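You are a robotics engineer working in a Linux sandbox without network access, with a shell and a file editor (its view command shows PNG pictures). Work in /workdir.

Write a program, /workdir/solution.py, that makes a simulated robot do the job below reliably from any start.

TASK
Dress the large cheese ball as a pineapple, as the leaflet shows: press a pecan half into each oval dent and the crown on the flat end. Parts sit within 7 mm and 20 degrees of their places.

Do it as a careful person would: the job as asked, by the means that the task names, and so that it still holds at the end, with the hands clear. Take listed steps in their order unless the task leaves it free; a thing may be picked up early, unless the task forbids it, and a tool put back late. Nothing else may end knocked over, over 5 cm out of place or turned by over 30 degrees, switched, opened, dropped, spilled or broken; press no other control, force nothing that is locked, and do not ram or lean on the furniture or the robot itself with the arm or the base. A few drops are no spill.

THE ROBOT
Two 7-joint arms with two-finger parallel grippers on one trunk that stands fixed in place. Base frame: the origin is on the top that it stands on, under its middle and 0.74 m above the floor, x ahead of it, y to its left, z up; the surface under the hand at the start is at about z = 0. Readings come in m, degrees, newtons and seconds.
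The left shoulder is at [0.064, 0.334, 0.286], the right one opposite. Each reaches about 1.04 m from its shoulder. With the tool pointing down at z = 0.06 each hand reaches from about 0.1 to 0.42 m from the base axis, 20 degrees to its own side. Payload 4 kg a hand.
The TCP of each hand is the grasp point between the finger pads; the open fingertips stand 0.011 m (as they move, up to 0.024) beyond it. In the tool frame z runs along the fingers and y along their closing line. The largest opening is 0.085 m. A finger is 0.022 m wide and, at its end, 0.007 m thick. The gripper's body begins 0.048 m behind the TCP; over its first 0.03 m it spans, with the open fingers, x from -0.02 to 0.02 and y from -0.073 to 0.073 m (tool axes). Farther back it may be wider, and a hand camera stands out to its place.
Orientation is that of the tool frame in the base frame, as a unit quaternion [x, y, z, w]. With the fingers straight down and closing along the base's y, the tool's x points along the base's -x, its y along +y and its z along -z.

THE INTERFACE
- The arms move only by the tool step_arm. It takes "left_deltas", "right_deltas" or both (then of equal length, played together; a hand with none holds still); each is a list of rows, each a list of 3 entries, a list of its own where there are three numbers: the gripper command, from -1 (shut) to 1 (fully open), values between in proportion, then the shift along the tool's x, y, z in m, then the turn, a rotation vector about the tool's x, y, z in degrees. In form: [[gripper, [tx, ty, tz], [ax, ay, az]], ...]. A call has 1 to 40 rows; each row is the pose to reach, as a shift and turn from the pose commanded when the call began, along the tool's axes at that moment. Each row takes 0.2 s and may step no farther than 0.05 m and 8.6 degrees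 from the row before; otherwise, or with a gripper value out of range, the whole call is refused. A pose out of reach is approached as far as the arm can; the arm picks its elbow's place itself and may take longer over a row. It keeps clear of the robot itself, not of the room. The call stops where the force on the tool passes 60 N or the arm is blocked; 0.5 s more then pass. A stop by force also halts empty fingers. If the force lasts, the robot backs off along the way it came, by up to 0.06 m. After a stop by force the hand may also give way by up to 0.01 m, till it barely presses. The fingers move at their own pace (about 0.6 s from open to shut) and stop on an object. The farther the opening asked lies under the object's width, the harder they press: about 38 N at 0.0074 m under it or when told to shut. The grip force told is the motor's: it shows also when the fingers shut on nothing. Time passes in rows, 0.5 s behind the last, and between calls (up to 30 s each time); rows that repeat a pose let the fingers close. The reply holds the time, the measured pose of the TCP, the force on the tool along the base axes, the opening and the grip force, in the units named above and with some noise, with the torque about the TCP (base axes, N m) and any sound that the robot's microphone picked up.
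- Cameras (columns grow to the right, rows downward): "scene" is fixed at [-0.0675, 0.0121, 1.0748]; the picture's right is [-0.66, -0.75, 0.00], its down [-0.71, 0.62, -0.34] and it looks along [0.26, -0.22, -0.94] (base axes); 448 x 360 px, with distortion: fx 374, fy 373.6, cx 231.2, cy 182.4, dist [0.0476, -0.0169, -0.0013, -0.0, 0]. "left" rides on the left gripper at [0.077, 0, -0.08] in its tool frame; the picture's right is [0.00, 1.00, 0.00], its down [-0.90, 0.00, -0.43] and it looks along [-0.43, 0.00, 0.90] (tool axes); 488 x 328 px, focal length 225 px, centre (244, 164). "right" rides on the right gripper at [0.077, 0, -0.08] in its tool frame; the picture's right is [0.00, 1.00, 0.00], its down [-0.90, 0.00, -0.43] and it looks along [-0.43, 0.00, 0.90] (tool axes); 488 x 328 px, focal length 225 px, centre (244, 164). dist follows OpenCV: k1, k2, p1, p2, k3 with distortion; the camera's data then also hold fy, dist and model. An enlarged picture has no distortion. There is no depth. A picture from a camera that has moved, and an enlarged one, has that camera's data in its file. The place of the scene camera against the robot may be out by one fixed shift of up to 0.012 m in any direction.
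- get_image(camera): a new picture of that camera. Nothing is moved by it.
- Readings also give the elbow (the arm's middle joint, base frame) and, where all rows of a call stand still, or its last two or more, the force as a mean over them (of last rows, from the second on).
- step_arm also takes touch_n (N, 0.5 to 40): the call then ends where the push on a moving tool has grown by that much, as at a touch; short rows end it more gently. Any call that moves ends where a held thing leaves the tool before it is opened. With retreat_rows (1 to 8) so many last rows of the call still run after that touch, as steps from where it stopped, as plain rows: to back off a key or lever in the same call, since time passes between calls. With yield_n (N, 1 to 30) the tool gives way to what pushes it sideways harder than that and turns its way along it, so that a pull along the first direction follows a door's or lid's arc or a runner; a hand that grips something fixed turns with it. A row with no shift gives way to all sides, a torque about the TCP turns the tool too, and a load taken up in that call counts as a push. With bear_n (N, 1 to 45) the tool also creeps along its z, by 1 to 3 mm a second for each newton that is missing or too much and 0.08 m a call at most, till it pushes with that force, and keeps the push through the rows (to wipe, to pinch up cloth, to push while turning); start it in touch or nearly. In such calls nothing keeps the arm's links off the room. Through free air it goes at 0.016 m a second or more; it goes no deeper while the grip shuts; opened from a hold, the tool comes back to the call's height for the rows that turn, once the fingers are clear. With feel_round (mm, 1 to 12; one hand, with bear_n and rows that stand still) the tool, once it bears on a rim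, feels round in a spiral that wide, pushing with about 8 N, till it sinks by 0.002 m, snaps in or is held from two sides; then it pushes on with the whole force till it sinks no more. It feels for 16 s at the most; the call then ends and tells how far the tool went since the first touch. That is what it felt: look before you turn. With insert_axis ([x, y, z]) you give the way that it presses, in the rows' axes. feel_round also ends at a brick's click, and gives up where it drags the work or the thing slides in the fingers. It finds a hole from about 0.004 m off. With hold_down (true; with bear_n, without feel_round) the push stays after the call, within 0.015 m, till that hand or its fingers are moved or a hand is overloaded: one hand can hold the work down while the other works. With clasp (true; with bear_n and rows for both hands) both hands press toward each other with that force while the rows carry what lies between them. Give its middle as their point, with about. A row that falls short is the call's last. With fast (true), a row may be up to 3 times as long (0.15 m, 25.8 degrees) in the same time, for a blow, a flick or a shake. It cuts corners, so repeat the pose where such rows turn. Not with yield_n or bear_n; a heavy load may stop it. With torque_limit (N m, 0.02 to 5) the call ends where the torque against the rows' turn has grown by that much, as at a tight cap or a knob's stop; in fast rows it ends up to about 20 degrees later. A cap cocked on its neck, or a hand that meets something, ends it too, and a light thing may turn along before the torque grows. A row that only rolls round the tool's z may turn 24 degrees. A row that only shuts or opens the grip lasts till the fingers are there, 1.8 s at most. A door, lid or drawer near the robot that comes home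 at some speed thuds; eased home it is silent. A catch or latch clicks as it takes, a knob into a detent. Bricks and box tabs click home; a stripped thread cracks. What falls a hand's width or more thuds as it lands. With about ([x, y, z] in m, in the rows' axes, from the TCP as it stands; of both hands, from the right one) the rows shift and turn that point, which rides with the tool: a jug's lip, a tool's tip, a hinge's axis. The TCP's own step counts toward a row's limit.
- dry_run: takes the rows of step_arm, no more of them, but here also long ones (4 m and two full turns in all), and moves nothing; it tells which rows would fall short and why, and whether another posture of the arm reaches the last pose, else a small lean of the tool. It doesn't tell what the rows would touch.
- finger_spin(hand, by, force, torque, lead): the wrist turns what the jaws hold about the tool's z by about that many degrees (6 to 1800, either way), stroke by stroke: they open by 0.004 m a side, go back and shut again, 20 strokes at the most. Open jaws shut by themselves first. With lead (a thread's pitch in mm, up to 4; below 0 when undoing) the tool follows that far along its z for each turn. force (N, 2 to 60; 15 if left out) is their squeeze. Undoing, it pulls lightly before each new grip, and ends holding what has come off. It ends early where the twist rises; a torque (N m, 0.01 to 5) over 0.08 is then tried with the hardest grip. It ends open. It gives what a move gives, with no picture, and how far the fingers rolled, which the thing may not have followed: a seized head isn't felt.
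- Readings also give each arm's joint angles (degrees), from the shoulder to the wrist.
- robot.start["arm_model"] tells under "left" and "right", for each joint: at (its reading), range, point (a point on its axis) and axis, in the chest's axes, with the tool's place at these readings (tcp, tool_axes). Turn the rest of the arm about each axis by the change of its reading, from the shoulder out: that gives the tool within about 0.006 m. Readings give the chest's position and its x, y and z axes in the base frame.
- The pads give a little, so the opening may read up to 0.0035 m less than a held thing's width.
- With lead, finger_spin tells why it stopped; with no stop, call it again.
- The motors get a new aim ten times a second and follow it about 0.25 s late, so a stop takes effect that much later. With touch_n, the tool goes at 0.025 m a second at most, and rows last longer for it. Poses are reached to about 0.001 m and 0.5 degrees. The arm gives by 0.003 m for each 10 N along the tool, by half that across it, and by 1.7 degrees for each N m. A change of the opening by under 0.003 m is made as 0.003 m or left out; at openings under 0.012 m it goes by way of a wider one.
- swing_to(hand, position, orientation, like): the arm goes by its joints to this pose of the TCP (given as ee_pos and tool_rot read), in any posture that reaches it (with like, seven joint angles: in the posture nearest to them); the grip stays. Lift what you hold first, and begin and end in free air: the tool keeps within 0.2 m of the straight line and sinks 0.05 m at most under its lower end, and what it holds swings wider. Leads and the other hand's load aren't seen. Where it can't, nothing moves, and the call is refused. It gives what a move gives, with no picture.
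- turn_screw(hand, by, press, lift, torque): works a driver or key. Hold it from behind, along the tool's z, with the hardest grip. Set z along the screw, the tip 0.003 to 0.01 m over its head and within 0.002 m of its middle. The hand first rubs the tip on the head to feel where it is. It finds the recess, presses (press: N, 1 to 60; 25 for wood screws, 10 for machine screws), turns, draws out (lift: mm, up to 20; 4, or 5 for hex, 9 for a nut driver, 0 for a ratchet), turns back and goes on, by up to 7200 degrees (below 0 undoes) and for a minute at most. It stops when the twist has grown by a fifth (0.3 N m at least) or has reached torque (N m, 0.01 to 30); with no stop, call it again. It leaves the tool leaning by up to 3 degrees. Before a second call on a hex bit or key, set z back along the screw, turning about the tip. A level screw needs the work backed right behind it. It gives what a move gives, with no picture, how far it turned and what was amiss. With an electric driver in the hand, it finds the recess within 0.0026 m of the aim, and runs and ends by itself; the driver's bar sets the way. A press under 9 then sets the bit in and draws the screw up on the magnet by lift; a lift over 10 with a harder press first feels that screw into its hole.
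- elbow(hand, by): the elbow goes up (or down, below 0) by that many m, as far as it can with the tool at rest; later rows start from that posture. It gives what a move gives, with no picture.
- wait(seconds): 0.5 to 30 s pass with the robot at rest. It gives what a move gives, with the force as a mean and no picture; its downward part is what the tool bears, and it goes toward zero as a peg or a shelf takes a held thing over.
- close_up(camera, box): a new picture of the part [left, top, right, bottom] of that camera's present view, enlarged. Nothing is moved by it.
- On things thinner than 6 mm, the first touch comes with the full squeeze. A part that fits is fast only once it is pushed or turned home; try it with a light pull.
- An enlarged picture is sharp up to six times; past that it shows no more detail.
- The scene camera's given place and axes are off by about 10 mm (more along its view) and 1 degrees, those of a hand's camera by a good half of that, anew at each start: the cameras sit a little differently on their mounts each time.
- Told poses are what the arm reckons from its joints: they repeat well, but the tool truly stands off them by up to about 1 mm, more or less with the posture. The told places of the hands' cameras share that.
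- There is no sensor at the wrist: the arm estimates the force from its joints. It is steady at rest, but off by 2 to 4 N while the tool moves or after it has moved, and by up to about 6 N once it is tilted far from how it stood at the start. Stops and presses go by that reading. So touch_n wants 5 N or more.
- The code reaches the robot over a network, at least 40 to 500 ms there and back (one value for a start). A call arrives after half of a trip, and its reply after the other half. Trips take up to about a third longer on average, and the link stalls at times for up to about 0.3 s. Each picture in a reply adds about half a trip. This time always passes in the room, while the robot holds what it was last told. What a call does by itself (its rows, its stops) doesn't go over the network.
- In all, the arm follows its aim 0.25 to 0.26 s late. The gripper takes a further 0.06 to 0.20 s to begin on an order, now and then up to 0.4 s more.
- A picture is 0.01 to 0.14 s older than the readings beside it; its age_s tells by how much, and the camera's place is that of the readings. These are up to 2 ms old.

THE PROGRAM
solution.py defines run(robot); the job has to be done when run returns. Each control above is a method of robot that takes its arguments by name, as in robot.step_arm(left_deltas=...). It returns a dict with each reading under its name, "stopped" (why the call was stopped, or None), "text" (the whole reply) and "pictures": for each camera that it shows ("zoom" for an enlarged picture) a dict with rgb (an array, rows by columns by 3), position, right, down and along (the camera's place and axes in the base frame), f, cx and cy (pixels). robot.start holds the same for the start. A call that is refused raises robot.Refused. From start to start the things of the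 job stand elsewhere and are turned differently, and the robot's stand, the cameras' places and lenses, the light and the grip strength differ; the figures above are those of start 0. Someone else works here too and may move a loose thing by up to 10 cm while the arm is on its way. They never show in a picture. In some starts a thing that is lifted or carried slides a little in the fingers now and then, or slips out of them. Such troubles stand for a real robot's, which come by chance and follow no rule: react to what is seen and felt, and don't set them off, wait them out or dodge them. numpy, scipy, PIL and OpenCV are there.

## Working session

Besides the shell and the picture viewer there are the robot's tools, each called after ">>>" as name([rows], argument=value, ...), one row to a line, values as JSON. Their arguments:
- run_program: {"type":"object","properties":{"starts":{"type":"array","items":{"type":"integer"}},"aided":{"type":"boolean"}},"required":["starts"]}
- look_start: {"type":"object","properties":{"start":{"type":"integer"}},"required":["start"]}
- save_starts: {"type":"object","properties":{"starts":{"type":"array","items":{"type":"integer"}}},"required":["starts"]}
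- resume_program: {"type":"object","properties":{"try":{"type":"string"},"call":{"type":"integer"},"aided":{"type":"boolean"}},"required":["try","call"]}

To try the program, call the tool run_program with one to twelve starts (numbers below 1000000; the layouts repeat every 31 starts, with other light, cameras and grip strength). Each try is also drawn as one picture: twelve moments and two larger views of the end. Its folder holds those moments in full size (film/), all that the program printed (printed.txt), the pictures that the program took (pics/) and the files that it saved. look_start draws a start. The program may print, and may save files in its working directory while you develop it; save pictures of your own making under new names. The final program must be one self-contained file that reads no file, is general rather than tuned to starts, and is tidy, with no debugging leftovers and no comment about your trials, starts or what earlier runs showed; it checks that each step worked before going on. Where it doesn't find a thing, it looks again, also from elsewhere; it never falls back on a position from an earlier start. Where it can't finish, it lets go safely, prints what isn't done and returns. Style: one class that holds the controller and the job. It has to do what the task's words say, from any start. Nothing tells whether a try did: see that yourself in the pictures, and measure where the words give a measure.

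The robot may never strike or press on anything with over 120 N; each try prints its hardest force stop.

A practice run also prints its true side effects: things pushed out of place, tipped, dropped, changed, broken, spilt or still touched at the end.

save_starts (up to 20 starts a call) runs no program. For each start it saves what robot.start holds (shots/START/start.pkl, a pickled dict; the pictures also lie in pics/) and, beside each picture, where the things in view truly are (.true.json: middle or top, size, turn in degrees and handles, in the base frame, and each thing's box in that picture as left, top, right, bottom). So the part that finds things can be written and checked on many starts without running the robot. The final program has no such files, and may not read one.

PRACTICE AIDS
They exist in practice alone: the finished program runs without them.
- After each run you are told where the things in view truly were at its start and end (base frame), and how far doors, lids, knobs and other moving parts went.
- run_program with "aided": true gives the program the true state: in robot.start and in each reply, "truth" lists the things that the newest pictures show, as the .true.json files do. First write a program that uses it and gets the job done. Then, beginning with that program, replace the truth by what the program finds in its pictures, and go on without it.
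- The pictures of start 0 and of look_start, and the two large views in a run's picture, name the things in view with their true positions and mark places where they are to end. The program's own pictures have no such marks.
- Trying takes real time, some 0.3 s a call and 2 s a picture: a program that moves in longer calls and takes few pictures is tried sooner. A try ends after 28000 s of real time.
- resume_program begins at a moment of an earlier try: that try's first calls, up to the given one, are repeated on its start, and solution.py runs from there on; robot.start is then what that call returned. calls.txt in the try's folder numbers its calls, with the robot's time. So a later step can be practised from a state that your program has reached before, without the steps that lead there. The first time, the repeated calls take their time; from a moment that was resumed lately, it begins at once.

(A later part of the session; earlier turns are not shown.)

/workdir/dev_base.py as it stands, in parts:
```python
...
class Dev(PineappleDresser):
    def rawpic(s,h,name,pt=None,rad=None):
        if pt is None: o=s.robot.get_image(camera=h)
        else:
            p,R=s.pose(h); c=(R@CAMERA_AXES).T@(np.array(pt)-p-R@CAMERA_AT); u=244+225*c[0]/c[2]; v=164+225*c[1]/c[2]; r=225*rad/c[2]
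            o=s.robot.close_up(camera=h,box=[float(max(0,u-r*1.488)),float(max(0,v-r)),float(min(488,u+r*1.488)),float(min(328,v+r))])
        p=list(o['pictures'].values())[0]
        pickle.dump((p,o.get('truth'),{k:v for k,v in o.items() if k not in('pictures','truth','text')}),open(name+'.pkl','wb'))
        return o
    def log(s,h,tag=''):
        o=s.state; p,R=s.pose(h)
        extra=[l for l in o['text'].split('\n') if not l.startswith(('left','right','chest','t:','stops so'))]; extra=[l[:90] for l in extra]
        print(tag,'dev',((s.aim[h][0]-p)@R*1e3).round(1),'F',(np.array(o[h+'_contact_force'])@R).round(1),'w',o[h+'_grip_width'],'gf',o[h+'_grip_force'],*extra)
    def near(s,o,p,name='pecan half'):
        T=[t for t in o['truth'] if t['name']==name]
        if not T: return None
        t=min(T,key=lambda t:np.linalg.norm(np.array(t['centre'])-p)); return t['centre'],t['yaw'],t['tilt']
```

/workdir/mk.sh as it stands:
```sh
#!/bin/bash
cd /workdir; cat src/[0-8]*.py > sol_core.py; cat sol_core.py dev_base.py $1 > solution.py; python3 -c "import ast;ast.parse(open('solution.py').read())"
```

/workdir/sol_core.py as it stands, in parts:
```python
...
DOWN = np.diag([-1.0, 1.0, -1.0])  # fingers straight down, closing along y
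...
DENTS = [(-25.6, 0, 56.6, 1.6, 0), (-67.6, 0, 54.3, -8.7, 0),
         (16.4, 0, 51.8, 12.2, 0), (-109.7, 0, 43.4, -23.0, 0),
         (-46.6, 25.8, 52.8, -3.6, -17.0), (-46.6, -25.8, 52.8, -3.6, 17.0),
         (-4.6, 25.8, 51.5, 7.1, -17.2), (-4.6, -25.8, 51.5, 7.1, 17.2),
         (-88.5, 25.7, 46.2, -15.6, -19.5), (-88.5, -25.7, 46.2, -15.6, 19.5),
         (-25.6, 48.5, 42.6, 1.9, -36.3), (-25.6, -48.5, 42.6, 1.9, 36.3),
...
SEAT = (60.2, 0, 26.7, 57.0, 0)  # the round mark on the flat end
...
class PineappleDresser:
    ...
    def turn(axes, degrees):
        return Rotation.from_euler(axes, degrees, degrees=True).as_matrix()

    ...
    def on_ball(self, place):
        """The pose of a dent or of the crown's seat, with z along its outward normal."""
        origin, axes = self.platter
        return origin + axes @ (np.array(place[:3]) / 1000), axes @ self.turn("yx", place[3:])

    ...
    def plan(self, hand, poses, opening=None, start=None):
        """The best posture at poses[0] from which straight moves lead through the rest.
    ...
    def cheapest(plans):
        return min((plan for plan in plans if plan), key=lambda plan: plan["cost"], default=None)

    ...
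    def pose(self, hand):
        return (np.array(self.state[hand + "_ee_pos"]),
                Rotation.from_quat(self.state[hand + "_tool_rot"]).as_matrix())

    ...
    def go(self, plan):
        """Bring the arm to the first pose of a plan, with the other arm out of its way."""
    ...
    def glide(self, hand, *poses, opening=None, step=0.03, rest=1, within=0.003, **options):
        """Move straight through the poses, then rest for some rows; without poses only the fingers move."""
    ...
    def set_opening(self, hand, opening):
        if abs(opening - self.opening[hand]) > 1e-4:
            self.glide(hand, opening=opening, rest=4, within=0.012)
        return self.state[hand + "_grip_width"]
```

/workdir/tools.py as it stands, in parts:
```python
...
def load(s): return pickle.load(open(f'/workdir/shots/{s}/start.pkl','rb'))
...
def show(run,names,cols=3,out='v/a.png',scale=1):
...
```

```bash
cd /workdir && cat src/10_motion.py && cat tools.py
```

```text
    # ------------------------------------------------------------------ geometry

    @staticmethod
    def turn(axes, degrees):
        return Rotation.from_euler(axes, degrees, degrees=True).as_matrix()

    @staticmethod
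    def unit(v):
        return v / np.linalg.norm(v, axis=-1, keepdims=True)

    @staticmethod
    def heading(v):
        return np.degrees(np.arctan2(v[1], v[0]))

    @staticmethod
    def angle(a, b):
        """Degrees between two unit vectors."""
        return np.degrees(np.arccos(np.clip(a @ b, -1, 1)))

    @staticmethod
    def to_segment(points, a, b):
        a, along = np.asarray(a, float), np.subtract(b, a)
        share = np.clip((points - a) @ along / max(along @ along, 1e-12), 0, 1)
        return np.linalg.norm(points - a - share[..., None] * along, axis=-1)

    @staticmethod
    def tip_reach(opening):
        """How far the fingertips stand beyond the TCP at this opening."""
        return 0.0238 - 0.0571 * (1 - np.sqrt(1 - ((opening / 2 - 0.0046) / 0.0571) ** 2))

    @staticmethod
    def backed(pose, distance):
        """The pose drawn back along the fingers."""
        return pose[0] - distance * pose[1][:, 2], pose[1]

    def on_ball(self, place):
        """The pose of a dent or of the crown's seat, with z along its outward normal."""
        origin, axes = self.platter
        return origin + axes @ (np.array(place[:3]) / 1000), axes @ self.turn("yx", place[3:])

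    # ------------------------------------------------------------------ kinematics

    def read_chain(self, hand):
        model, chest = self.robot.start["arm_model"][hand], np.array(self.robot.start["chest position"])
        axis = self.unit(np.array(model["axis"]))
        skew = np.array([np.cross(np.eye(3), a) for a in axis])
        return {"at": np.radians(model["at"]), "limits": np.radians(model["range"]), "axis": axis,
                "skew": skew, "skew2": skew @ skew, "point": np.array(model["point"]) + chest,
                "tcp": np.array(model["tcp"]) + chest,
                "tool": Rotation.from_matrix(np.array(model["tool_axes"]).T).as_matrix()}

    def forward(self, hand, q):
        """TCP, tool axes, joint points and joint axes for each row of joint angles."""
        chain, q = self.chain[hand], np.atleast_2d(q)
        change = (q - chain["at"])[..., None, None]
        turns = np.eye(3) + np.sin(change) * chain["skew"] + (1 - np.cos(change)) * chain["skew2"]
        rot, shift = np.broadcast_to(np.eye(3), (len(q), 3, 3)), np.zeros((len(q), 3))
        points, axes = np.empty((len(q), 7, 3)), np.empty((len(q), 7, 3))
        for i in range(7):
            points[:, i] = rot @ chain["point"][i] + shift
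            axes[:, i] = rot @ chain["axis"][i]
            rot = rot @ turns[:, i]
            shift = points[:, i] - rot @ chain["point"][i]
        return rot @ chain["tcp"] + shift, rot @ chain["tool"], points, axes

    def inverse(self, hand, pose, q, steps):
        """Damped least squares from each row of q; also tells which rows reach the pose."""
        q = np.array(q, ndmin=2)
        for _ in range(steps):
            tcp, tool, points, axes = self.forward(hand, q)
            twist = Rotation.from_matrix(pose[1] @ tool.transpose(0, 2, 1)).as_rotvec()
            error = np.c_[pose[0] - tcp, 0.3 * twist]
            if np.abs(error).max() < 1e-4:
                break
            jac = np.concatenate([np.cross(axes, tcp[:, None] - points), 0.3 * axes], 2)
            gram = jac.transpose(0, 2, 1) @ jac + 1e-4 * np.eye(6)
            step = (jac @ np.linalg.solve(gram, error[..., None]))[..., 0]
            q += step * np.minimum(1, 0.4 / (np.abs(step).max(1) + 1e-9))[:, None]
        return q, np.linalg.norm(error, axis=1) < 1e-3

    def seeds(self, hand, pose):
        """Rough postures for a pose: the elbow swung about the shoulder-wrist line, on each joint branch."""
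        chain = self.chain[hand]
        shoulder, wrist = chain["point"][1], pose[0] - 0.309 * pose[1][:, 2]
        span = np.linalg.norm(wrist - shoulder)
        if not 0.22 < span < 0.733:
            return np.empty((0, 7))
        line = (wrist - shoulder) / span
        along = (0.421 ** 2 - 0.314 ** 2 + span ** 2) / (2 * span)
        side = self.unit(np.cross(line, UP + [1e-3, 0, 0]))
        swivel = np.radians(np.arange(-88, 89, 11))[:, None]
        elbow = shoulder + along * line + np.sqrt(0.421 ** 2 - along ** 2) * (
            np.cos(swivel) * np.cross(side, line) + np.sin(swivel) * side)
        upper, fore = self.unit(elbow - shoulder), self.unit(wrist - elbow)
        upper, fore = np.tile(upper, (4, 1)), np.tile(fore, (4, 1))
        fingers = np.broadcast_to(pose[1][:, 2], upper.shape)
        branch = np.repeat([[1, 1], [1, -1], [-1, 1], [-1, -1]], len(swivel), 0)
        q = np.zeros((len(upper), 7))
        links = (np.broadcast_to(UP, upper.shape), upper, fore, fingers)
        for k, sign in enumerate((branch[:, :1], 1, branch[:, 1:])):
            axes = self.forward(hand, q)[3]
            q[:, 2 * k] = self.angle_about(axes[:, 2 * k + 1], sign * np.cross(links[k], links[k + 1]), axes[:, 2 * k])
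            axes = self.forward(hand, q)[3]
            q[:, 2 * k + 1] = self.angle_about(links[k], links[k + 1], axes[:, 2 * k + 1])
        _, tool, _, axes = self.forward(hand, q)
        q[:, 6] = self.angle_about(tool[:, :, 0], np.broadcast_to(pose[1][:, 0], upper.shape), axes[:, 6])
        return q

    @staticmethod
    def angle_about(a, b, axis):
        """Radians that turn a onto b about the axis, row by row."""
        flat = (a * b).sum(1) - (a * axis).sum(1) * (b * axis).sum(1)
        return np.arctan2((np.cross(a, b) * axis).sum(1), flat)

    def joint_room(self, hand, q):
        limits = self.chain[hand]["limits"]
        return np.degrees(np.minimum(q - limits[:, 0], limits[:, 1] - q)).min(-1)

    # ------------------------------------------------------------------ clearance

    def body(self, hand, q, opening):
        """The arm as spheres: 6 for the fingers, then hand, wrist, forearm, elbow and upper arm."""
        tcp, tool, points, axes = self.forward(hand, q)
        half, tip = opening / 2, self.tip_reach(opening)
        fingers = [[0, s * y, z, r] for y, z, r in ((half + 0.002, tip - 0.011, 0.012),
                                                    (half + 0.008, tip - 0.036, 0.015),
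                                                    (half + 0.018, tip - 0.062, 0.022)) for s in (1, -1)]
        local = np.r_[fingers, HAND_SPHERES]
        centres = [tcp[:, None] + local[:, :3] @ tool.transpose(0, 2, 1)]
        radii = list(local[:, 3])
        for joint, inner, width, count, radius in ((5, 3, 0.018, 5, 0.044), (3, 1, 0.030, 7, 0.050)):
            centres.append(points[:, joint, None] + np.array([[width], [-width]]) * axes[:, joint, None])
            share = np.arange(1, count + 1)[:, None] / (count + 1)
            centres.append(points[:, joint, None] + share * (points[:, inner] - points[:, joint])[:, None])
            radii += [radius] * (count + 2)
        return np.concatenate(centres, 1), np.array(radii)

    def to_leaflet(self, points):
        """A lower bound of the distance to the leaflet with its stand."""
        back, across, height = np.moveaxis((points - self.leaflet[0]) @ self.leaflet[1], -1, 0)
        face = height * np.sin(LEAFLET_LEAN) - back * np.cos(LEAFLET_LEAN)
        slope = height * np.cos(LEAFLET_LEAN) + back * np.sin(LEAFLET_LEAN)
        beyond = np.where(face > 0, slope - LEAFLET_LENGTH, height - LEAFLET_LENGTH * np.cos(LEAFLET_LEAN))
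        gaps = np.stack([face, beyond, np.abs(across) - LEAFLET_WIDTH / 2])
        return np.linalg.norm(np.maximum(gaps, 0), axis=0) + np.minimum(gaps.max(0), 0)

    def to_platter_rim(self, points):
        """Roughly the distance in plan to the platter's outline, negative inside."""
        local = ((points - self.platter[0]) @ self.platter[1])[..., :2]
        scale = (np.abs(local / PLATTER_RADII) ** 2.4).sum(-1) ** (1 / 2.4) + 1e-9
        return np.linalg.norm(local, axis=-1) * (1 - 1 / scale)

    def to_low_things(self, points):
        """Distance to the table with its boards, to the platter and to the ball."""
        distance = points[..., 2] - 0.008
        if self.platter is None:
            return distance - 0.06
        local = (points - self.platter[0]) @ self.platter[1] - BALL_CENTRE
        scale = np.linalg.norm(local / (BALL_RADII + 0.007), axis=-1) + 1e-9
        ball = scale * (scale - 1) / (np.linalg.norm(local / (BALL_RADII + 0.007) ** 2, axis=-1) + 1e-9)
        platter = np.maximum(self.to_platter_rim(points), points[..., 2] - 0.016)
        return np.minimum(distance, np.minimum(ball, platter))

    def to_fixtures(self, points):
        """Distance to the leaflet, the wall, the mast and the two arm columns."""
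        wall = WALL_BEHIND_LEAFLET - (points - self.leaflet[0]) @ self.leaflet[1][:, 0]
        found = [self.to_leaflet(points), wall, points[..., 0] + 0.45, 1.05 - np.abs(points[..., 1])]
        found += [self.to_segment(points, a, b) - radius for a, b, radius in MAST]
        return np.min(found, 0)

    def to_column(self, hand, points):
        shoulder = self.chain[hand]["point"][1]
        foot = np.r_[self.chain[hand]["point"][0, :2], 0.0]
        return np.minimum(self.to_segment(points, foot, foot + 0.25 * UP) - 0.052,
                          np.linalg.norm(points - shoulder, axis=-1) - 0.072)

    def clearance(self, hand, q, opening, working=False, beside=None):
        """The least gap around the arm. Working fingers may come close to the work.

        beside is the posture of the other arm; without it only that arm's column counts.
        """
        centres, radii = self.body(hand, q, opening)
        work = self.to_low_things(centres)
        if self.crown_axis is not None:
            work = np.minimum(work, self.to_segment(centres, *self.crown_axis) - 0.031)
        if working:
            work[:, :6] = 1.0
        gap = np.minimum(np.minimum(work, self.to_fixtures(centres)), self.to_column(OTHER[hand], centres))
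        gap[:, :-7] = np.minimum(gap[:, :-7], self.to_column(hand, centres[:, :-7]))
        folded = np.linalg.norm(centres[:, :19, None] - centres[:, None, -9:], axis=-1) - radii[-9:]
        gap[:, :19] = np.minimum(gap[:, :19], folded.min(-1))
        if beside is not None:
            others, sizes = self.body(OTHER[hand], beside, self.opening[OTHER[hand]])
            gap = np.minimum(gap, (np.linalg.norm(centres[:, :, None] - others, axis=-1) - sizes).min(-1) - 0.012)
        return (gap - radii).min(1)

    # ------------------------------------------------------------------ planning

    def joints(self, hand):
        return np.radians(self.state[hand + "_joint angles"])

    @staticmethod
    def between(start, end, step=0.04, degrees=8.0):
        """Evenly spaced poses on the straight way from start to end."""
        twist = Rotation.from_matrix(start[1].T @ end[1]).as_rotvec()
        count = int(np.ceil(max(np.linalg.norm(end[0] - start[0]) / step,
                                np.degrees(np.linalg.norm(twist)) / degrees, 1e-6)))
        return [(start[0] + share * (end[0] - start[0]), start[1] @ Rotation.from_rotvec(share * twist).as_matrix())
                for share in np.arange(1, count + 1) / count]

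    def follow(self, hand, q, poses, opening, beside=None):
        """Track straight moves through the poses from each posture; gives the least gap and joint room."""
        gap, room = np.ones(len(q)), np.full(len(q), 180.0)
        for start, end in zip(poses, poses[1:]):
            for pose in self.between(start, end, 0.035, 14.0):
                moved, reached = self.inverse(hand, pose, q, 5)
                smooth = reached & (np.abs(moved - q).max(1) < 0.6)
                q = moved
                gap = np.minimum(gap, self.clearance(hand, q, opening, True, beside))
                room = np.minimum(room, np.where(smooth, self.joint_room(hand, q), -1))
        return gap, room

    def plan(self, hand, poses, opening=None, start=None):
        """The best posture at poses[0] from which straight moves lead through the rest.

        Gives a dict with the hand, the poses, the posture and its cost, or None.
        """
        opening = self.opening[hand] if opening is None else opening
        start = self.joints(hand) if start is None else start
        seeds = self.seeds(hand, poses[0])
        if not len(seeds):
            return None
        seeds = seeds[self.joint_room(hand, seeds) > 0]
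        q, reached = self.inverse(hand, poses[0], np.r_[[start], seeds], 12)
        q = q[reached & (self.joint_room(hand, q) > 5)]
        if len(q):
            gap = self.clearance(hand, q, opening)
            q, gap = q[gap > 0.008], gap[gap > 0.008]
        if not len(q):
            return None
        later_gap, room = self.follow(hand, q, poses, opening)
        gap, room = np.minimum(gap, later_gap), np.minimum(room, self.joint_room(hand, q))
        change = np.abs(q - start) * [1, 1, 1, 1, 0.8, 0.8, 0.6]
        cost = (change.max(1) + 0.2 * change.sum(1) + 4 * (0.71 - self.forward(hand, q)[2][:, 3, 2])
                + 100 * np.maximum(0, 0.02 - gap) + 0.15 * np.maximum(0, 16 - room) + 0.7 * (q[:, 1] < 0))
        cost[(gap < 0.004) | (room < 5)] = np.inf
        best = cost.argmin()
        if np.isinf(cost[best]):
            return None
        return {"hand": hand, "poses": poses, "q": q[best], "cost": cost[best], "gap": gap[best]}

    @staticmethod
    def cheapest(plans):
        return min((plan for plan in plans if plan), key=lambda plan: plan["cost"], default=None)

    def route(self, hand, goal):
        """Joint waypoints from the present posture to the goal (RRT-connect with shortcuts), or None."""
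        start, beside, opening = self.joints(hand), self.joints(OTHER[hand]), self.opening[hand]
        ends = np.array([start, goal])
        end_gaps = self.clearance(hand, ends, opening, beside=beside)

        def free_part(a, b):
            q = np.linspace(a, b, int(np.abs(b - a).max() / 0.035) + 2)
            away = np.abs(q[:, None] - ends).max(-1)
            need = np.minimum(0.028, (end_gaps - 0.002 + 0.05 * away).min(1))
            blocked = np.flatnonzero(self.clearance(hand, q, opening, beside=beside) < need)
            return (b, True) if not len(blocked) else (q[max(blocked[0] - 2, 0)], False)

        if free_part(start, goal)[1]:
            return [goal]
        limits = self.chain[hand]["limits"] + [0.12, -0.12]
        trees = [[(start, None)], [(goal, None)]]
        for attempt in range(1500):
            spread = 0.25 + attempt / 300
            target = start + self.random.uniform() * (goal - start) + self.random.normal(0, spread, 7)
            target = np.clip(target, limits[:, 0], limits[:, 1])
            for tree in trees if attempt % 2 else trees[::-1]:
                nearest = min(tree, key=lambda node: np.abs(node[0] - target).sum())
                target, joined = free_part(nearest[0], target)
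                tree.append((target, nearest))
            if joined:
                break
        else:
            return None
        halves = [[], []]
        for half, tree in zip(halves, trees):
            node = tree[-1]
            while node:
                half.append(node[0])
                node = node[1]
        path = halves[0][::-1] + halves[1][1:]
        path = [a + share * (b - a) for a, b in zip(path, path[1:]) for share in (0, 1 / 3, 2 / 3)] + [goal]
        waypoints, here = [], 0
        while here < len(path) - 1:
            here = next(k for k in range(len(path) - 1, here, -1)
                        if k == here + 1 or free_part(path[here], path[k])[1])
            waypoints.append(path[here])
        return waypoints

    def hops(self, hand, a, b):
        """Split a joint move into hops in which the tool stays near a straight line."""
        tcp = self.forward(hand, np.linspace(a, b, 12))[0]
        sag = min(tcp[0, 2], tcp[-1, 2]) - tcp[:, 2].min()
        if np.abs(b - a).max() < 1.6 and sag < 0.025 and self.to_segment(tcp, tcp[0], tcp[-1]).max() < 0.1:
            return [b]
        return self.hops(hand, a, (a + b) / 2) + self.hops(hand, (a + b) / 2, b)

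    # ------------------------------------------------------------------ moving

    def pose(self, hand):
        return (np.array(self.state[hand + "_ee_pos"]),
                Rotation.from_quat(self.state[hand + "_tool_rot"]).as_matrix())

    def swing(self, hand, pose, q):
        try:
            self.state = self.robot.swing_to(hand=hand, position=pose[0].tolist(), like=np.degrees(q).tolist(),
                                             orientation=Rotation.from_matrix(pose[1]).as_quat().tolist())
        except self.robot.Refused as refusal:
            raise Setback(f"swing refused: {refusal}") from refusal
        self.aim[hand] = pose
        self.check_arrival(hand, 0.004)

    def check_arrival(self, hand, within):
        position, axes = self.pose(hand)
        off = np.linalg.norm(position - self.aim[hand][0])
        twisted = Rotation.from_matrix(axes.T @ self.aim[hand][1]).magnitude() > 0.06
        if self.state["stopped"] or off > within or twisted:
            self.aim[hand] = position, axes
            raise Setback(f"the {hand} hand did not arrive: {self.state['stopped'] or 'it fell short'}")

    def go(self, plan):
        """Bring the arm to the first pose of a plan, with the other arm out of its way."""
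        hand, goal = plan["hand"], plan["q"]
        if not self.has_room(plan, self.joints(OTHER[hand])):
            self.park(OTHER[hand], plan)
        waypoints = self.route(hand, goal)
        if waypoints is None:
            self.park(OTHER[hand], plan)
            waypoints = self.route(hand, goal)
        self.travel(hand, waypoints, plan["poses"][0])

    def travel(self, hand, waypoints, pose):
        if waypoints is None:
            raise Setback(f"no free way for the {hand} arm")
        path = [self.joints(hand)] + waypoints
        hops = [q for a, b in zip(path, path[1:]) for q in self.hops(hand, a, b)]
        for q in hops[:-1]:
            tcp, tool = self.forward(hand, q)[:2]
            self.swing(hand, (tcp[0], tool[0]), q)
        self.swing(hand, pose, hops[-1])

    def has_room(self, plan, beside):
        hand, q = plan["hand"], plan["q"][None]
        gap = min(self.clearance(hand, q, self.opening[hand], True, beside)[0],
                  self.follow(hand, q, plan["poses"], self.opening[hand], beside)[0][0])
        return gap >= min(plan["gap"] - 0.004, 0.025)

    def park(self, hand, wanted=None):
        """Fold the arm up beside its column, where it leaves room for the other arm's plan."""
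        side, shoulder = (1 if hand == "left" else -1), self.chain[hand]["point"][1]
        plans = []
        for bearing, penalty in ((75, 0), (105, 0.5), (45, 1), (135, 2), (10, 3), (-25, 4)):
            outward = self.turn("z", side * bearing)
            position = shoulder + outward @ [0.28, 0, 0.07]
            plan = self.cheapest(self.plan(hand, [(position, outward @ self.turn("z", roll) @ DOWN)])
                                 for roll in (0, 90, -90, 180))
            if plan and plan["gap"] > 0.03 and (wanted is None or self.has_room(wanted, plan["q"])):
                plans.append(dict(plan, cost=plan["cost"] + 1.5 * penalty))
        for plan in sorted(plans, key=lambda plan: plan["cost"]):
            waypoints = self.route(hand, plan["q"])
            if waypoints:
                return self.travel(hand, waypoints, plan["poses"][0])
        raise Setback(f"nowhere to park the {hand} arm")

    def glide(self, hand, *poses, opening=None, step=0.03, rest=1, within=0.003, **options):
        """Move straight through the poses, then rest for some rows; without poses only the fingers move."""
        if opening is not None:
            self.opening[hand] = opening
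        start = self.aim[hand]
        path = [p for a, b in zip((start,) + poses, poses) for p in self.between(a, b, step)]
        path += [poses[-1] if poses else start] * rest
        command = 2 * self.opening[hand] / FULL_OPENING - 1
        for first in range(0, len(path), 40):
            origin, axes = self.aim[hand]
            part = path[first:first + 40]
            rows = [[command, (axes.T @ (position - origin)).tolist(),
                     Rotation.from_matrix(axes.T @ tool).as_rotvec(degrees=True).tolist()] for position, tool in part]
            try:
                self.state = self.robot.step_arm(**{hand + "_deltas": rows}, **options)
            except self.robot.Refused as refusal:
                raise Setback(f"move refused: {refusal}") from refusal
            self.aim[hand] = part[-1]
            self.check_arrival(hand, within)

    def set_opening(self, hand, opening):
        if abs(opening - self.opening[hand]) > 1e-4:
            self.glide(hand, opening=opening, rest=4, within=0.012)
        return self.state[hand + "_grip_width"]

import pickle, json, numpy as np, cv2
def load(s): return pickle.load(open(f'/workdir/shots/{s}/start.pkl','rb'))
def truth(s):
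    out=[]
    for c in ('scene','left','right'):
        for t in json.load(open(f'/workdir/shots/{s}/pics/000_{c}.true.json'))['things']:
            if not any(o['name']==t['name'] and o['centre']==t['centre'] for o in out): out.append(t)
    return out
def save(name,rgb): cv2.imwrite(name,cv2.cvtColor(rgb,cv2.COLOR_RGB2BGR))
def sheet(ims,cols):
    h=max(i.shape[0] for i in ims); w=max(i.shape[1] for i in ims)
    rows=(len(ims)+cols-1)//cols
    o=np.zeros((rows*h,cols*w,3),np.uint8)
    for k,i in enumerate(ims): o[k//cols*h:k//cols*h+i.shape[0],k%cols*w:k%cols*w+i.shape[1]]=i
    return o
import os,glob
def rd(run,n):
    d=glob.glob(f'/workdir/runs/{run:03d}_*')[0] if isinstance(run,int) else run
    return pickle.load(open(f'{d}/{n}.pkl','rb'))[0]
def show(run,names,cols=3,out='v/a.png',scale=1):
    ims=[]
    for n in names:
        try: im=rd(run,n)['rgb'].copy()
        except FileNotFoundError: continue
        if scale!=1: im=cv2.resize(im,None,fx=scale,fy=scale,interpolation=cv2.INTER_CUBIC)
        cv2.putText(im,n,(5,20),0,0.6,(255,0,0),2); ims.append(im)
    save(out,sheet(ims,cols))
```

```bash
cd /workdir && ls runs runs/014* && cat runs/014*/printed.txt && cat runs/014*/calls.txt
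```

```text
runs:
002_start1
004_start0
005_start0
006_start0
007_start0
008_start0
009_start0
010_start0
011_start0
012_start0
013_start0
014_start0

runs/014_start0:
calls.txt
film
film.png
pics
printed.txt
solution.py
grip dev [-0.1  0.4 -0.2] F [ 0.1  1.5 -1. ] w 0.0151 gf 23.2
Traceback (most recent call last):
  File "solution.py", line 509, in run
    d.glide(h,(c+n*(.024+zt+.001),R),rest=3); d.log(h,'above')
    ~~~~~~~^^^^^^^^^^^^^^^^^^^^^^^^^^^^^^^^^
  File "solution.py", line 463, in glide
    self.check_arrival(hand, within)
    ~~~~~~~~~~~~~~~~~~^^^^^^^^^^^^^^
  File "solution.py", line 399, in check_arrival
    raise Setback(f"the {hand} hand did not arrive: {self.state['stopped'] or 'it fell short'}")
<run_path>.Setback: the right hand did not arrive: stopped in row 5 (right hand): the held thing left the tool; the commanded pose is now the measured one
1 1.8 s step_arm
2 5.1 s swing_to
3 6.5 s step_arm
4 8.2 s step_arm
5 9.6 s step_arm
6 12.7 s swing_to
7 15.6 s swing_to
8 17.6 s swing_to
9 19.5 s swing_to
10 21.4 s step_arm
```

View /workdir/start0/pics/000_scene.png

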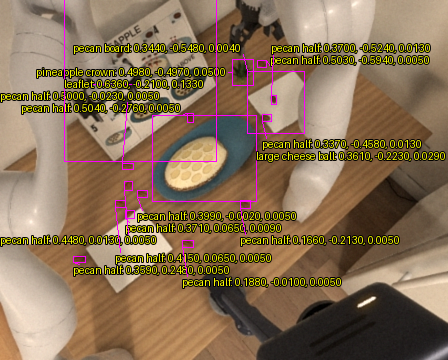

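```bash
cd /workdir && cat > dev2.py <<'EOF'
def run(robot):
    d=Dev(robot); h='right'
    d.leaflet=(np.array([.544,-.21,0]),np.eye(3)); d.platter=(np.array([.361,-.223,0]),d.turn('z',-92.3))
    d.crown_axis=(np.array([.498,-.497,.02]),np.array([.498,-.497,.075]))
    print(robot.start['text'])
    c,Rd=d.on_ball(DENTS[10]); n=Rd[:,2]
    d.opening[h]=.009
    print('depth',((d.pose(h)[0]-c)@n-.024-.004)*1e3)
    o=d.rawpic(h,'a',c,.03); print(d.near(o,c),c+n*.0045,d.near(o,c,'large cheese ball'))
    d.state=robot.wait(seconds=.5); d.log(h,'wait')
    d.set_opening(h,.024); d.log(h,'open')
    o=d.rawpic(h,'b',c,.03); print(d.near(o,c))
    p,R=d.pose(h)
    d.glide(h,(p+n*.05,R),within=.02)
    o=d.rawpic(h,'c',c,.03); print(d.near(o,c),c+n*.0045,d.state['t'])
    d.state=robot.wait(seconds=5)
    o=d.rawpic(h,'d',c,.03); print(d.near(o,c),c+n*.0045,d.state['t'])
EOF
./mk.sh dev2.py
```

```text
(no output)
```

>>> resume_program(try="014_start0", call=10, aided=true)

```text
start 0: the program ran to its end; ended at 32 s after 8 calls; force stops 0; side effects: none; picture: runs/015_start0/film.png
truly, at the start (base frame, m): large cheese ball middle [0.361, -0.223, 0.029], turned -92.0 degrees; pecan half middle [0.399, -0.002, 0.005], turned -148.0 degrees; pecan half middle [0.337, -0.458, 0.013], turned 23.0 degrees; pecan half middle [0.371, 0.065, 0.009], turned -85.0 degrees; pecan half middle [0.166, -0.213, 0.005], turned -157.0 degrees; pecan half middle [0.448, 0.013, 0.005], turned 107.0 degrees; pecan half middle [0.503, -0.594, 0.005], turned -155.0 degrees; pecan half middle [0.415, 0.065, 0.005], turned 32.0 degrees; pecan half middle [0.504, -0.276, 0.005], turned -28.0 degrees; pecan half middle [0.359, 0.248, 0.005], turned 56.0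 degrees; pecan half middle [0.5, -0.023, 0.005], turned 40.0 degrees; pecan half middle [0.188, -0.01, 0.005], turned 31.0 degrees; pecan half middle [0.37, -0.524, 0.013], turned -26.0 degrees; pineapple crown middle [0.498, -0.497, 0.05], turned 180.0 degrees; pecan board middle [0.344, -0.548, 0.004], turned -99.0 degrees; leaflet middle [0.636, -0.21, 0.133], turned -90.0 degrees
truly, at the end (base frame, m): large cheese ball middle [0.361, -0.223, 0.029], turned -92.0 degrees; pecan half middle [0.399, -0.002, 0.005], turned -148.0 degrees; pecan half middle [0.337, -0.458, 0.013], turned 23.0 degrees; pecan half middle [0.371, 0.065, 0.009], turned -85.0 degrees; pecan half middle [0.166, -0.213, 0.005], turned -157.0 degrees; pecan half middle [0.448, 0.013, 0.005], turned 107.0 degrees; pecan half middle [0.419, -0.201, 0.041], turned -94.0 degrees; pecan half middle [0.415, 0.065, 0.005], turned 32.0 degrees; pecan half middle [0.504, -0.276, 0.005], turned -28.0 degrees; pecan half middle [0.359, 0.248, 0.005], turned 56.0 degrees; pecan half middle [0.5, -0.023, 0.005], turned 40.0 degrees; pecan half middle [0.188, -0.01, 0.005], turned 31.0 degrees; pineapple crown middle [0.498, -0.497, 0.05], turned 180.0 degrees; leaflet middle [0.636, -0.21, 0.133], turned -90.0 degrees; pecan board middle [0.344, -0.548, 0.004], turned -99.0 degrees; pecan board middle [0.287, 0.124, 0.004], turned -92.0 degrees
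t: 21.4
left_ee_pos: [0.1375, 0.6034, 0.3559]
left_tool_rot: [-0.609, 0.793, 0.001, 0.001]
left_contact_force: [1.1, 0.9, -0.5]
left_mean force: [1.08, 0.82, -0.52]
left_torque: [-0.18, 0.11, -0.07]
left_grip_width: 0.0853
left_grip_force: 0.0
left_joint angles: [16.8, -22.8, 64.8, 102.6, 20.6, 87.6, 150.3]
left_elbow: [-0.089, 0.3839, 0.676]
right_ee_pos: [0.43, -0.2008, 0.0687]
right_tool_rot: [-0.656, 0.689, 0.232, -0.203]
right_contact_force: [0.3, 1.6, 0.2]
right_mean force: [1.38, 1.23, 2.33]
right_torque: [-0.08, 0.11, 0.15]
right_grip_width: 0.0083
right_grip_force: 0.9
right_joint angles: [19.2, 53.5, 14.1, 81.4, -18.6, 82.9, -91.4]
right_elbow: [0.3821, -0.2242, 0.5349]
right joints allow a turn about the tool's z of: [120.0, -340.0]
chest position: [0.0001, 0.0001, 0.2857]
chest axes: [[1.0, 0.0, 0.0], [0.0, 1.0, 0.0], [0.0, 0.0, 1.0]]
stopped in row 5 (right hand): the held thing left the tool; the commanded pose is now the measured one
depth 4.61423239673062
([0.413, -0.2, 0.046], -93.0, 35) [ 0.4131 -0.1996  0.0462] ([0.361, -0.223, 0.029], -92.0, 0)
wait dev [0. 0. 0.] F [-1.7  0.  -1.1] w 0.0083 gf 0.1
open dev [-0.1 -0.1 -0.2] F [-1.4 -0.1  0.4] w 0.0245 gf 0.4
([0.419, -0.201, 0.041], -94.0, 35)
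([0.419, -0.201, 0.041], -94.0, 35) [ 0.4131 -0.1996  0.0462] 25.8
([0.419, -0.201, 0.041], -94.0, 35) [ 0.4131 -0.1996  0.0462] 31.7
```

```bash
cd /workdir && python3 -c "
from tools import *
show(15,['a','b','c','d'],2)"
```

```text
(no output)
```

View /workdir/v/a.png

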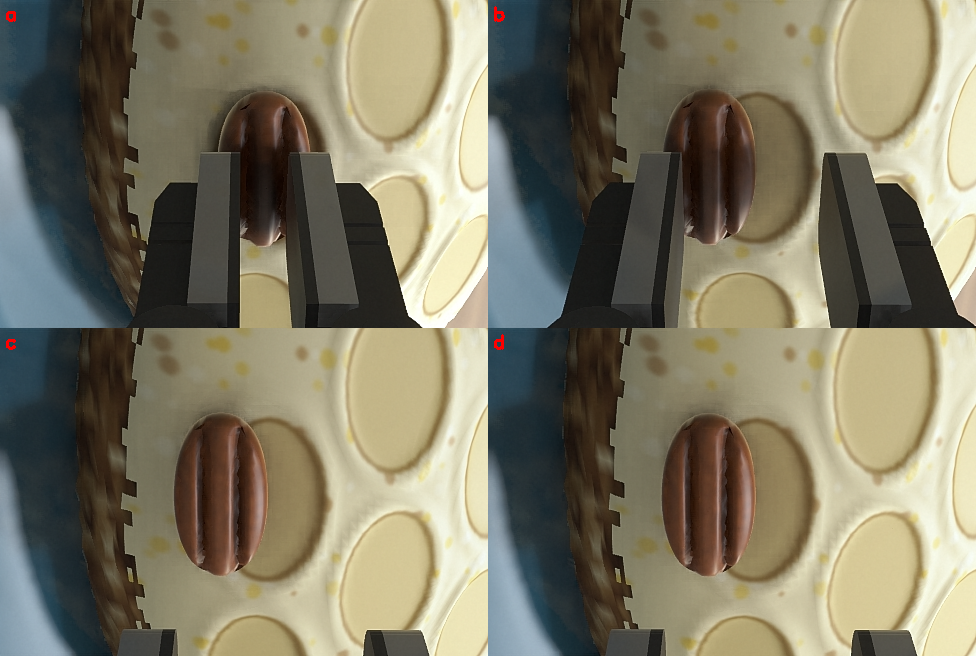

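```bash
cd /workdir && cat > dev2.py <<'EOF'
def run(robot):
    d=Dev(robot); h='right'
    d.leaflet=(np.array([.544,-.21,0]),np.eye(3)); d.platter=(np.array([.361,-.223,0]),d.turn('z',-92.3))
    d.crown_axis=(np.array([.498,-.497,.02]),np.array([.498,-.497,.075]))
    c,Rd=d.on_ball(DENTS[10]); n=Rd[:,2]
    d.opening[h]=.009
    p,R=d.pose(h)
    for k in range(1,9):
        d.glide(h,(p-n*.0008*k,R),rest=4,within=.02); d.log(h,f'push {k}')
        print('   depth',((d.pose(h)[0]-c)@n-.024)*1e3)
        if np.array(d.state[h+'_contact_force'])@n>14: break
    o=d.rawpic(h,'a',c,.03); print(d.near(o,c),c+n*.0045,d.near(o,c,'large cheese ball'))
    d.glide(h,(p,R),rest=4,within=.02); d.log(h,'back')
    d.set_opening(h,.024); d.log(h,'open')
    o=d.rawpic(h,'b',c,.03); print(d.near(o,c))
    d.glide(h,(p+n*.05,R),within=.02)
    o=d.rawpic(h,'c',c,.03); print(d.near(o,c),c+n*.0045,d.state['t'])
EOF
./mk.sh dev2.py
```

```text
(no output)
```

>>> resume_program(try="014_start0", call=10, aided=true)

```text
start 0: the program ran to its end; ended at 40 s after 14 calls; force stops 0; side effects: none; picture: runs/016_start0/film.png
truly, at the start (base frame, m): large cheese ball middle [0.361, -0.223, 0.029], turned -92.0 degrees; pecan half middle [0.399, -0.002, 0.005], turned -148.0 degrees; pecan half middle [0.337, -0.458, 0.013], turned 23.0 degrees; pecan half middle [0.371, 0.065, 0.009], turned -85.0 degrees; pecan half middle [0.166, -0.213, 0.005], turned -157.0 degrees; pecan half middle [0.448, 0.013, 0.005], turned 107.0 degrees; pecan half middle [0.503, -0.594, 0.005], turned -155.0 degrees; pecan half middle [0.415, 0.065, 0.005], turned 32.0 degrees; pecan half middle [0.504, -0.276, 0.005], turned -28.0 degrees; pecan half middle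 [0.359, 0.248, 0.005], turned 56.0 degrees; pecan half middle [0.5, -0.023, 0.005], turned 40.0 degrees; pecan half middle [0.188, -0.01, 0.005], turned 31.0 degrees; pecan half middle [0.37, -0.524, 0.013], turned -26.0 degrees; pineapple crown middle [0.498, -0.497, 0.05], turned 180.0 degrees; pecan board middle [0.344, -0.548, 0.004], turned -99.0 degrees; leaflet middle [0.636, -0.21, 0.133], turned -90.0 degrees
truly, at the end (base frame, m): large cheese ball middle [0.362, -0.223, 0.029], turned -92.0 degrees; pecan half middle [0.399, -0.002, 0.005], turned -148.0 degrees; pecan half middle [0.371, 0.065, 0.009], turned -85.0 degrees; pecan half middle [0.166, -0.213, 0.005], turned -157.0 degrees; pecan half middle [0.448, 0.013, 0.005], turned 107.0 degrees; pecan half middle [0.45, -0.2, 0.015], turned -75.0 degrees; pecan half middle [0.415, 0.065, 0.005], turned 32.0 degrees; pecan half middle [0.504, -0.276, 0.005], turned -28.0 degrees; pecan half middle [0.359, 0.248, 0.005], turned 56.0 degrees; pecan half middle [0.5, -0.023, 0.005], turned 40.0 degrees; pecan half middle [0.188, -0.01, 0.005], turned 31.0 degrees; leaflet middle [0.636, -0.21, 0.133], turned -90.0 degrees; pecan board middle [0.344, -0.548, 0.004], turned -99.0 degrees; pecan board middle [0.287, 0.124, 0.004], turned -92.0 degrees
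push 1 dev [0.1 0.6 0.3] F [-0.8  0.7  0.9] w 0.0151 gf 23.7
   depth 4.593718806047271
push 2 dev [-0.4  0.4  0.1] F [-1.7  1.7 -0.4] w 0.0151 gf 23.4
   depth 3.661272906255956
push 3 dev [-0.2  0.6  0.8] F [-0.4  1.1 -4.1] w 0.0151 gf 23.5
   depth 3.5477891214433512
push 4 dev [-0.3  0.7  1.6] F [-1.5  0.4 -4.6] w 0.0151 gf 23.5
   depth 3.531916043126689
push 5 dev [-0.2  0.7  2.4] F [-1.6  0.1 -4.6] w 0.0151 gf 23.4
   depth 3.5262286474856026
push 6 dev [-0.1  0.8  2.7] F [-0.6  0.5 -6.4] w 0.0151 gf 23.8
   depth 2.99982256275122
push 7 dev [-0.1  0.8  3.2] F [-2.  -0.5 -6.8] w 0.0151 gf 23.5
   depth 2.72074943237597
push 8 dev [-0.2  0.9  3.3] F [-1.9  0.5 -8.7] w 0.0151 gf 23.3
   depth 2.0604941780950314
([0.414, -0.2, 0.046], -93.0, 35) [ 0.4131 -0.1996  0.0462] ([0.362, -0.223, 0.029], -92.0, 0)
back dev [-0.7 -0.  -0.4] F [ 0.1 -1.2  1.1] w 0.0151 gf 23.4
open dev [-0.7 -0.  -0.4] F [ 0.1 -1.3  1.1] w 0.0245 gf 0.0
([0.416, -0.201, 0.044], -93.0, 35)
([0.45, -0.2, 0.015], -75.0, 148) [ 0.4131 -0.1996  0.0462] 39.2
```

```bash
cd /workdir && cat > dev2.py <<'EOF'
def run(robot):
    d=Dev(robot); h='right'
    d.leaflet=(np.array([.544,-.21,0]),np.eye(3)); d.platter=(np.array([.361,-.223,0]),d.turn('z',-92.3))
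    d.crown_axis=(np.array([.498,-.497,.02]),np.array([.498,-.497,.075]))
    c,Rd=d.on_ball(DENTS[10]); n=Rd[:,2]
    d.opening[h]=.0083
    p,R=d.pose(h)
    d.glide(h,(p+n*.015,R),rest=2,within=.02); d.log(h,'up')
    d.set_opening(h,0.0); d.log(h,'shut')
    o=d.rawpic(h,'a',c,.03); print(d.near(o,c),c+n*.0045,d.near(o,c,'large cheese ball'))
    for k in range(0,12):
        d.glide(h,(c+n*(.024+.009-.001*k),R),rest=4,within=.02); d.log(h,f'push {k}')
        print('   depth',((d.pose(h)[0]-c)@n-.024)*1e3)
        if np.array(d.state[h+'_contact_force'])@n>16: break
    o=d.rawpic(h,'b',c,.03); print(d.near(o,c),c+n*.0045,d.near(o,c,'large cheese ball'))
    d.glide(h,(p+n*.02,R),rest=4,within=.02); d.log(h,'back')
    o=d.rawpic(h,'c',c,.03); print(d.near(o,c))
    d.set_opening(h,.03); d.log(h,'open')
    d.glide(h,(c+n*.027,R),rest=2,within=.02); d.log(h,'down')
    for k in range(1,6):
        d.glide(h,(c+n*.027+R[:,1]*(.005+.001*k),R),rest=3,within=.02); d.log(h,f'side {k}')
        o=d.rawpic(h,f's{k}',c,.03); print(d.near(o,c))
    d.glide(h,(p+n*.05,R),within=.02)
    o=d.rawpic(h,'d',c,.03); print(d.near(o,c),c+n*.0045,d.state['t'])
EOF
./mk.sh dev2.py
```

```text
(no output)
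```

>>> resume_program(try="014_start0", call=10, aided=true)

```text
start 0: the program ran to its end; ended at 58 s after 32 calls; force stops 0; side effects: none; picture: runs/017_start0/film.png
truly, at the start (base frame, m): large cheese ball middle [0.361, -0.223, 0.029], turned -92.0 degrees; pecan half middle [0.399, -0.002, 0.005], turned -148.0 degrees; pecan half middle [0.337, -0.458, 0.013], turned 23.0 degrees; pecan half middle [0.371, 0.065, 0.009], turned -85.0 degrees; pecan half middle [0.166, -0.213, 0.005], turned -157.0 degrees; pecan half middle [0.448, 0.013, 0.005], turned 107.0 degrees; pecan half middle [0.503, -0.594, 0.005], turned -155.0 degrees; pecan half middle [0.415, 0.065, 0.005], turned 32.0 degrees; pecan half middle [0.504, -0.276, 0.005], turned -28.0 degrees; pecan half middle [0.359, 0.248, 0.005], turned 56.0 degrees; pecan half middle [0.5, -0.023, 0.005], turned 40.0 degrees; pecan half middle [0.188, -0.01, 0.005], turned 31.0 degrees; pecan half middle [0.37, -0.524, 0.013], turned -26.0 degrees; pineapple crown middle [0.498, -0.497, 0.05], turned 180.0 degrees; pecan board middle [0.344, -0.548, 0.004], turned -99.0 degrees; leaflet middle [0.636, -0.21, 0.133], turned -90.0 degrees
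truly, at the end (base frame, m): large cheese ball middle [0.361, -0.223, 0.029], turned -92.0 degrees; pecan half middle [0.399, -0.002, 0.005], turned -148.0 degrees; pecan half middle [0.371, 0.065, 0.009], turned -85.0 degrees; pecan half middle [0.166, -0.213, 0.005], turned -157.0 degrees; pecan half middle [0.448, 0.013, 0.005], turned 107.0 degrees; pecan half middle [0.472, -0.206, 0.005], turned -80.0 degrees; pecan half middle [0.415, 0.065, 0.005], turned 32.0 degrees; pecan half middle [0.504, -0.276, 0.005], turned -28.0 degrees; pecan half middle [0.359, 0.248, 0.005], turned 56.0 degrees; pecan half middle [0.5, -0.023, 0.005], turned 40.0 degrees; pecan half middle [0.188, -0.01, 0.005], turned 31.0 degrees; leaflet middle [0.636, -0.21, 0.133], turned -90.0 degrees; pecan board middle [0.344, -0.548, 0.004], turned -99.0 degrees; pecan board middle [0.287, 0.124, 0.004], turned -92.0 degrees
up dev [-0.4  0.7 -0.1] F [-0.   0.8  1.3] w 0.0151 gf 23.7
shut dev [-0.4  0.7 -0.1] F [-0.   0.8  1.3] w 0.0151 gf 23.7
([0.423, -0.202, 0.059], -93.0, 36) [ 0.4131 -0.1996  0.0462] ([0.361, -0.223, 0.029], -92.0, 0)
push 0 dev [-0.4  0.   0.1] F [-1.  -1.7 -0.2] w 0.0151 gf 22.8
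   depth 9.062474159722743
push 1 dev [-0.4  0.6 -0. ] F [0.7 0.5 0.1] w 0.0151 gf 23.9
   depth 7.977915833620654
push 2 dev [ 0.1  0.6 -0.3] F [-0.2  0.4  0.9] w 0.0151 gf 23.3
   depth 6.725389944742664
push 3 dev [-0.3  0.4  0.2] F [ 0.5  0.3 -0.4] w 0.0151 gf 23.7
   depth 6.211553740514242
push 4 dev [ 0.1  0.3 -0. ] F [-0.8  0.7 -0.2] w 0.0151 gf 23.8
   depth 4.986275721235119
push 5 dev [-0.6  0.4 -0.4] F [-0.8  0.1 -0.9] w 0.0151 gf 23.2
   depth 3.646588936545899
push 6 dev [-0.3  0.4  0.1] F [-0.8 -0.4 -2.3] w 0.0151 gf 23.4
   depth 3.1246811388459945
push 7 dev [-0.3  0.5  1.2] F [-1.5 -1.5 -3.9] w 0.0151 gf 23.7
   depth 3.1836691844609293
push 8 dev [-0.3  0.6  2.1] F [-0.6 -0.2 -5.6] w 0.0151 gf 23.5
   depth 3.103120664888253
push 9 dev [-0.3  0.6  3.1] F [ 0.3 -1.4 -6.2] w 0.0151 gf 23.3
   depth 3.103120664888253
push 10 dev [-0.3  0.6  4.1] F [-0.7 -1.2 -7.7] w 0.0151 gf 23.3
   depth 3.103120664888253
push 11 dev [-0.3  0.6  5. ] F [-0.2 -0.6 -9.6] w 0.0151 gf 24.0
   depth 2.9635840997006313
([0.414, -0.201, 0.046], -93.0, 35) [ 0.4131 -0.1996  0.0462] ([0.361, -0.223, 0.029], -92.0, 0)
back dev [-0.5 -0.2 -0.2] F [-1.7  1.7 -0.3] w 0.0151 gf 23.6
([0.426, -0.202, 0.064], -93.0, 35)
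open dev [-0.5 -0.2 -0.2] F [-1.8  1.9 -0.3] w 0.0302 gf 0.0
down dev [-0.5 -0.  -0.3] F [1.1 1.4 0.6] w 0.0302 gf 0.2
side 1 dev [-0.1 -0.4 -0.1] F [-0.8  1.6  1.3] w 0.0302 gf 0.1
([0.472, -0.206, 0.005], -80.0, 180)
side 2 dev [-0.1  0.6 -0.1] F [-0.8  1.5  1.4] w 0.0302 gf 0.0
([0.472, -0.206, 0.005], -80.0, 180)
side 3 dev [-0.5 -0.1  0.1] F [-1.5  0.1  1.6] w 0.0302 gf 0.1
([0.472, -0.206, 0.005], -80.0, 180)
side 4 dev [-0.5  0.8  0. ] F [-1.5  0.1  1.5] w 0.0302 gf 0.1
([0.472, -0.206, 0.005], -80.0, 180)
side 5 dev [-0.5  0.3 -0.2] F [-1.  -0.6  1.1] w 0.0302 gf 0.0
([0.472, -0.206, 0.005], -80.0, 180)
([0.472, -0.206, 0.005], -80.0, 180) [ 0.4131 -0.1996  0.0462] 58.2
```

```bash
cd /workdir && cat shots/0/pics/000_scene.true.json | python3 -c "
import json,sys
d=json.load(sys.stdin)
print({k:v for k,v in d.items() if k!='things'})
for t in d['things']: print(t)
"; ls v; ls start0 start0/pics; cat runs/017*/calls.txt | head -20
```

```text
{'time_s': 0.0}
{'name': 'large cheese ball', 'centre': [0.361, -0.223, 0.029], 'size': [0.36, 0.2, 0.057], 'yaw': -92.0, 'tilt': 0, 'foot_top_z': [0.0, 0.057], 'box': [152, 115, 256, 201]}
{'name': 'pecan half', 'centre': [0.399, -0.002, 0.005], 'size': [0.03, 0.018, 0.009], 'yaw': -148.0, 'tilt': 0, 'foot_top_z': [0.0, 0.009], 'box': [137, 190, 147, 197]}
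{'name': 'pecan half', 'centre': [0.337, -0.458, 0.013], 'size': [0.03, 0.018, 0.009], 'yaw': 23.0, 'tilt': 0, 'foot_top_z': [0.008, 0.017], 'box': [262, 114, 271, 121]}
{'name': 'pecan half', 'centre': [0.371, 0.065, 0.009], 'size': [0.03, 0.018, 0.009], 'yaw': -85.0, 'tilt': 40, 'foot_top_z': [-0.001, 0.02], 'box': [125, 210, 134, 218]}
{'name': 'pecan half', 'centre': [0.166, -0.213, 0.005], 'size': [0.03, 0.018, 0.009], 'yaw': -157.0, 'tilt': 0, 'foot_top_z': [0.0, 0.009], 'box': [240, 200, 250, 208]}
{'name': 'pecan half', 'centre': [0.448, 0.013, 0.005], 'size': [0.03, 0.018, 0.009], 'yaw': 107.0, 'tilt': 0, 'foot_top_z': [0.0, 0.009], 'box': [124, 181, 132, 190]}
{'name': 'pecan half', 'centre': [0.503, -0.594, 0.005], 'size': [0.03, 0.018, 0.009], 'yaw': -155.0, 'tilt': 0, 'foot_top_z': [0.0, 0.009], 'box': [257, 60, 266, 67]}
{'name': 'pecan half', 'centre': [0.415, 0.065, 0.005], 'size': [0.03, 0.018, 0.009], 'yaw': 32.0, 'tilt': 0, 'foot_top_z': [0.0, 0.009], 'box': [115, 200, 125, 207]}
{'name': 'pecan half', 'centre': [0.504, -0.276, 0.005], 'size': [0.03, 0.018, 0.009], 'yaw': -28.0, 'tilt': 0, 'foot_top_z': [0.0, 0.009], 'box': [187, 113, 193, 122]}
{'name': 'pecan half', 'centre': [0.359, 0.248, 0.005], 'size': [0.03, 0.018, 0.009], 'yaw': 56.0, 'tilt': 0, 'foot_top_z': [0.0, 0.009], 'box': [73, 256, 85, 262]}
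{'name': 'pecan half', 'centre': [0.5, -0.023, 0.005], 'size': [0.03, 0.018, 0.009], 'yaw': 40.0, 'tilt': 0, 'foot_top_z': [0.0, 0.009], 'box': [122, 163, 133, 169]}
{'name': 'pecan half', 'centre': [0.188, -0.01, 0.005], 'size': [0.03, 0.018, 0.009], 'yaw': 31.0, 'tilt': 0, 'foot_top_z': [0.0, 0.009], 'box': [182, 240, 193, 247]}
{'name': 'pecan half', 'centre': [0.37, -0.524, 0.013], 'size': [0.03, 0.018, 0.009], 'yaw': -26.0, 'tilt': 0, 'foot_top_z': [0.008, 0.017], 'box': [271, 95, 276, 104]}
{'name': 'pineapple crown', 'centre': [0.498, -0.497, 0.05], 'size': [0.054, 0.054, 0.1], 'yaw': 180.0, 'tilt': 0, 'foot_top_z': [0.0, 0.1], 'box': [232, 59, 253, 85]}
{'name': 'pecan board', 'centre': [0.344, -0.548, 0.004], 'size': [0.19, 0.16, 0.008], 'yaw': -99.0, 'tilt': 0, 'foot_top_z': [0.0, 0.008], 'box': [247, 71, 304, 133]}
{'name': 'leaflet', 'centre': [0.636, -0.21, 0.133], 'size': [0.42, 0.193, 0.265], 'yaw': -90.0, 'tilt': 0, 'foot_top_z': [0.0, 0.265], 'box': [64, -4, 216, 161]}
a.png
b.png
scenes0.png
scenes1.png
scenes2.png
start0:
pics

start0/pics:
000_left.json
000_left.png
000_right.json
000_right.png
000_scene.json
000_scene.png
1 1.8 s step_arm
2 5.1 s swing_to
3 6.5 s step_arm
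4 8.2 s step_arm
5 9.6 s step_arm
6 12.7 s swing_to
7 15.6 s swing_to
8 17.6 s swing_to
9 19.5 s swing_to
10 21.1 s step_arm
11 22.4 s step_arm
12 23.9 s step_arm
13 24.0 s close_up
14 25.7 s step_arm
15 27.4 s step_arm
16 29.0 s step_arm
17 30.6 s step_arm
18 32.3 s step_arm
19 33.9 s step_arm
20 35.6 s step_arm
```

```bash
cd /workdir && cat > dev2.py <<'EOF'
def run(robot):
    d=Dev(robot); h='right'
    d.leaflet=(np.array([.544,-.21,0]),np.eye(3)); d.platter=(np.array([.361,-.223,0]),d.turn('z',-92.3))
    cr=np.array([.498,-.497,0.])
    c,Rd=d.on_ball(SEAT); n=Rd[:,2]
    print(c,n)
    opts=[]
    for yaw in range(0,360,30):
        R=d.turn('z',yaw)@DOWN
        opts.append(d.plan(h,[(cr+[0,0,.16],R),(cr+[0,0,.062],R)]))
    pl=d.cheapest(opts); d.go(pl); R=pl['poses'][0][1]
    o=d.rawpic(h,'a'); print(d.near(o,cr,'pineapple crown'))
    cr[:2]=d.near(o,cr,'pineapple crown')[0][:2]
    for z in (.10,.085,.062):
        d.glide(h,(cr+[0,0,z],R),touch_n=6,within=.02); d.log(h,f'z {z}')
        for w in np.arange(.064,.01,-.006):
            d.set_opening(h,w); d.log(h,f'  w {w:.3f}')
            if d.state[h+'_grip_force']>4: break
        o=d.rawpic(h,f'g{int(z*1000)}'); print(d.near(o,cr,'pineapple crown'))
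        if z>.07: d.set_opening(h,.085)
    d.glide(h,(cr+[0,0,.16],R),within=.02); d.log(h,'up')
    o=d.rawpic(h,'b'); print(d.near(o,cr,'pineapple crown'))
    o=d.rawpic('scene','s')
EOF
./mk.sh dev2.py
```

```text
(no output)
```

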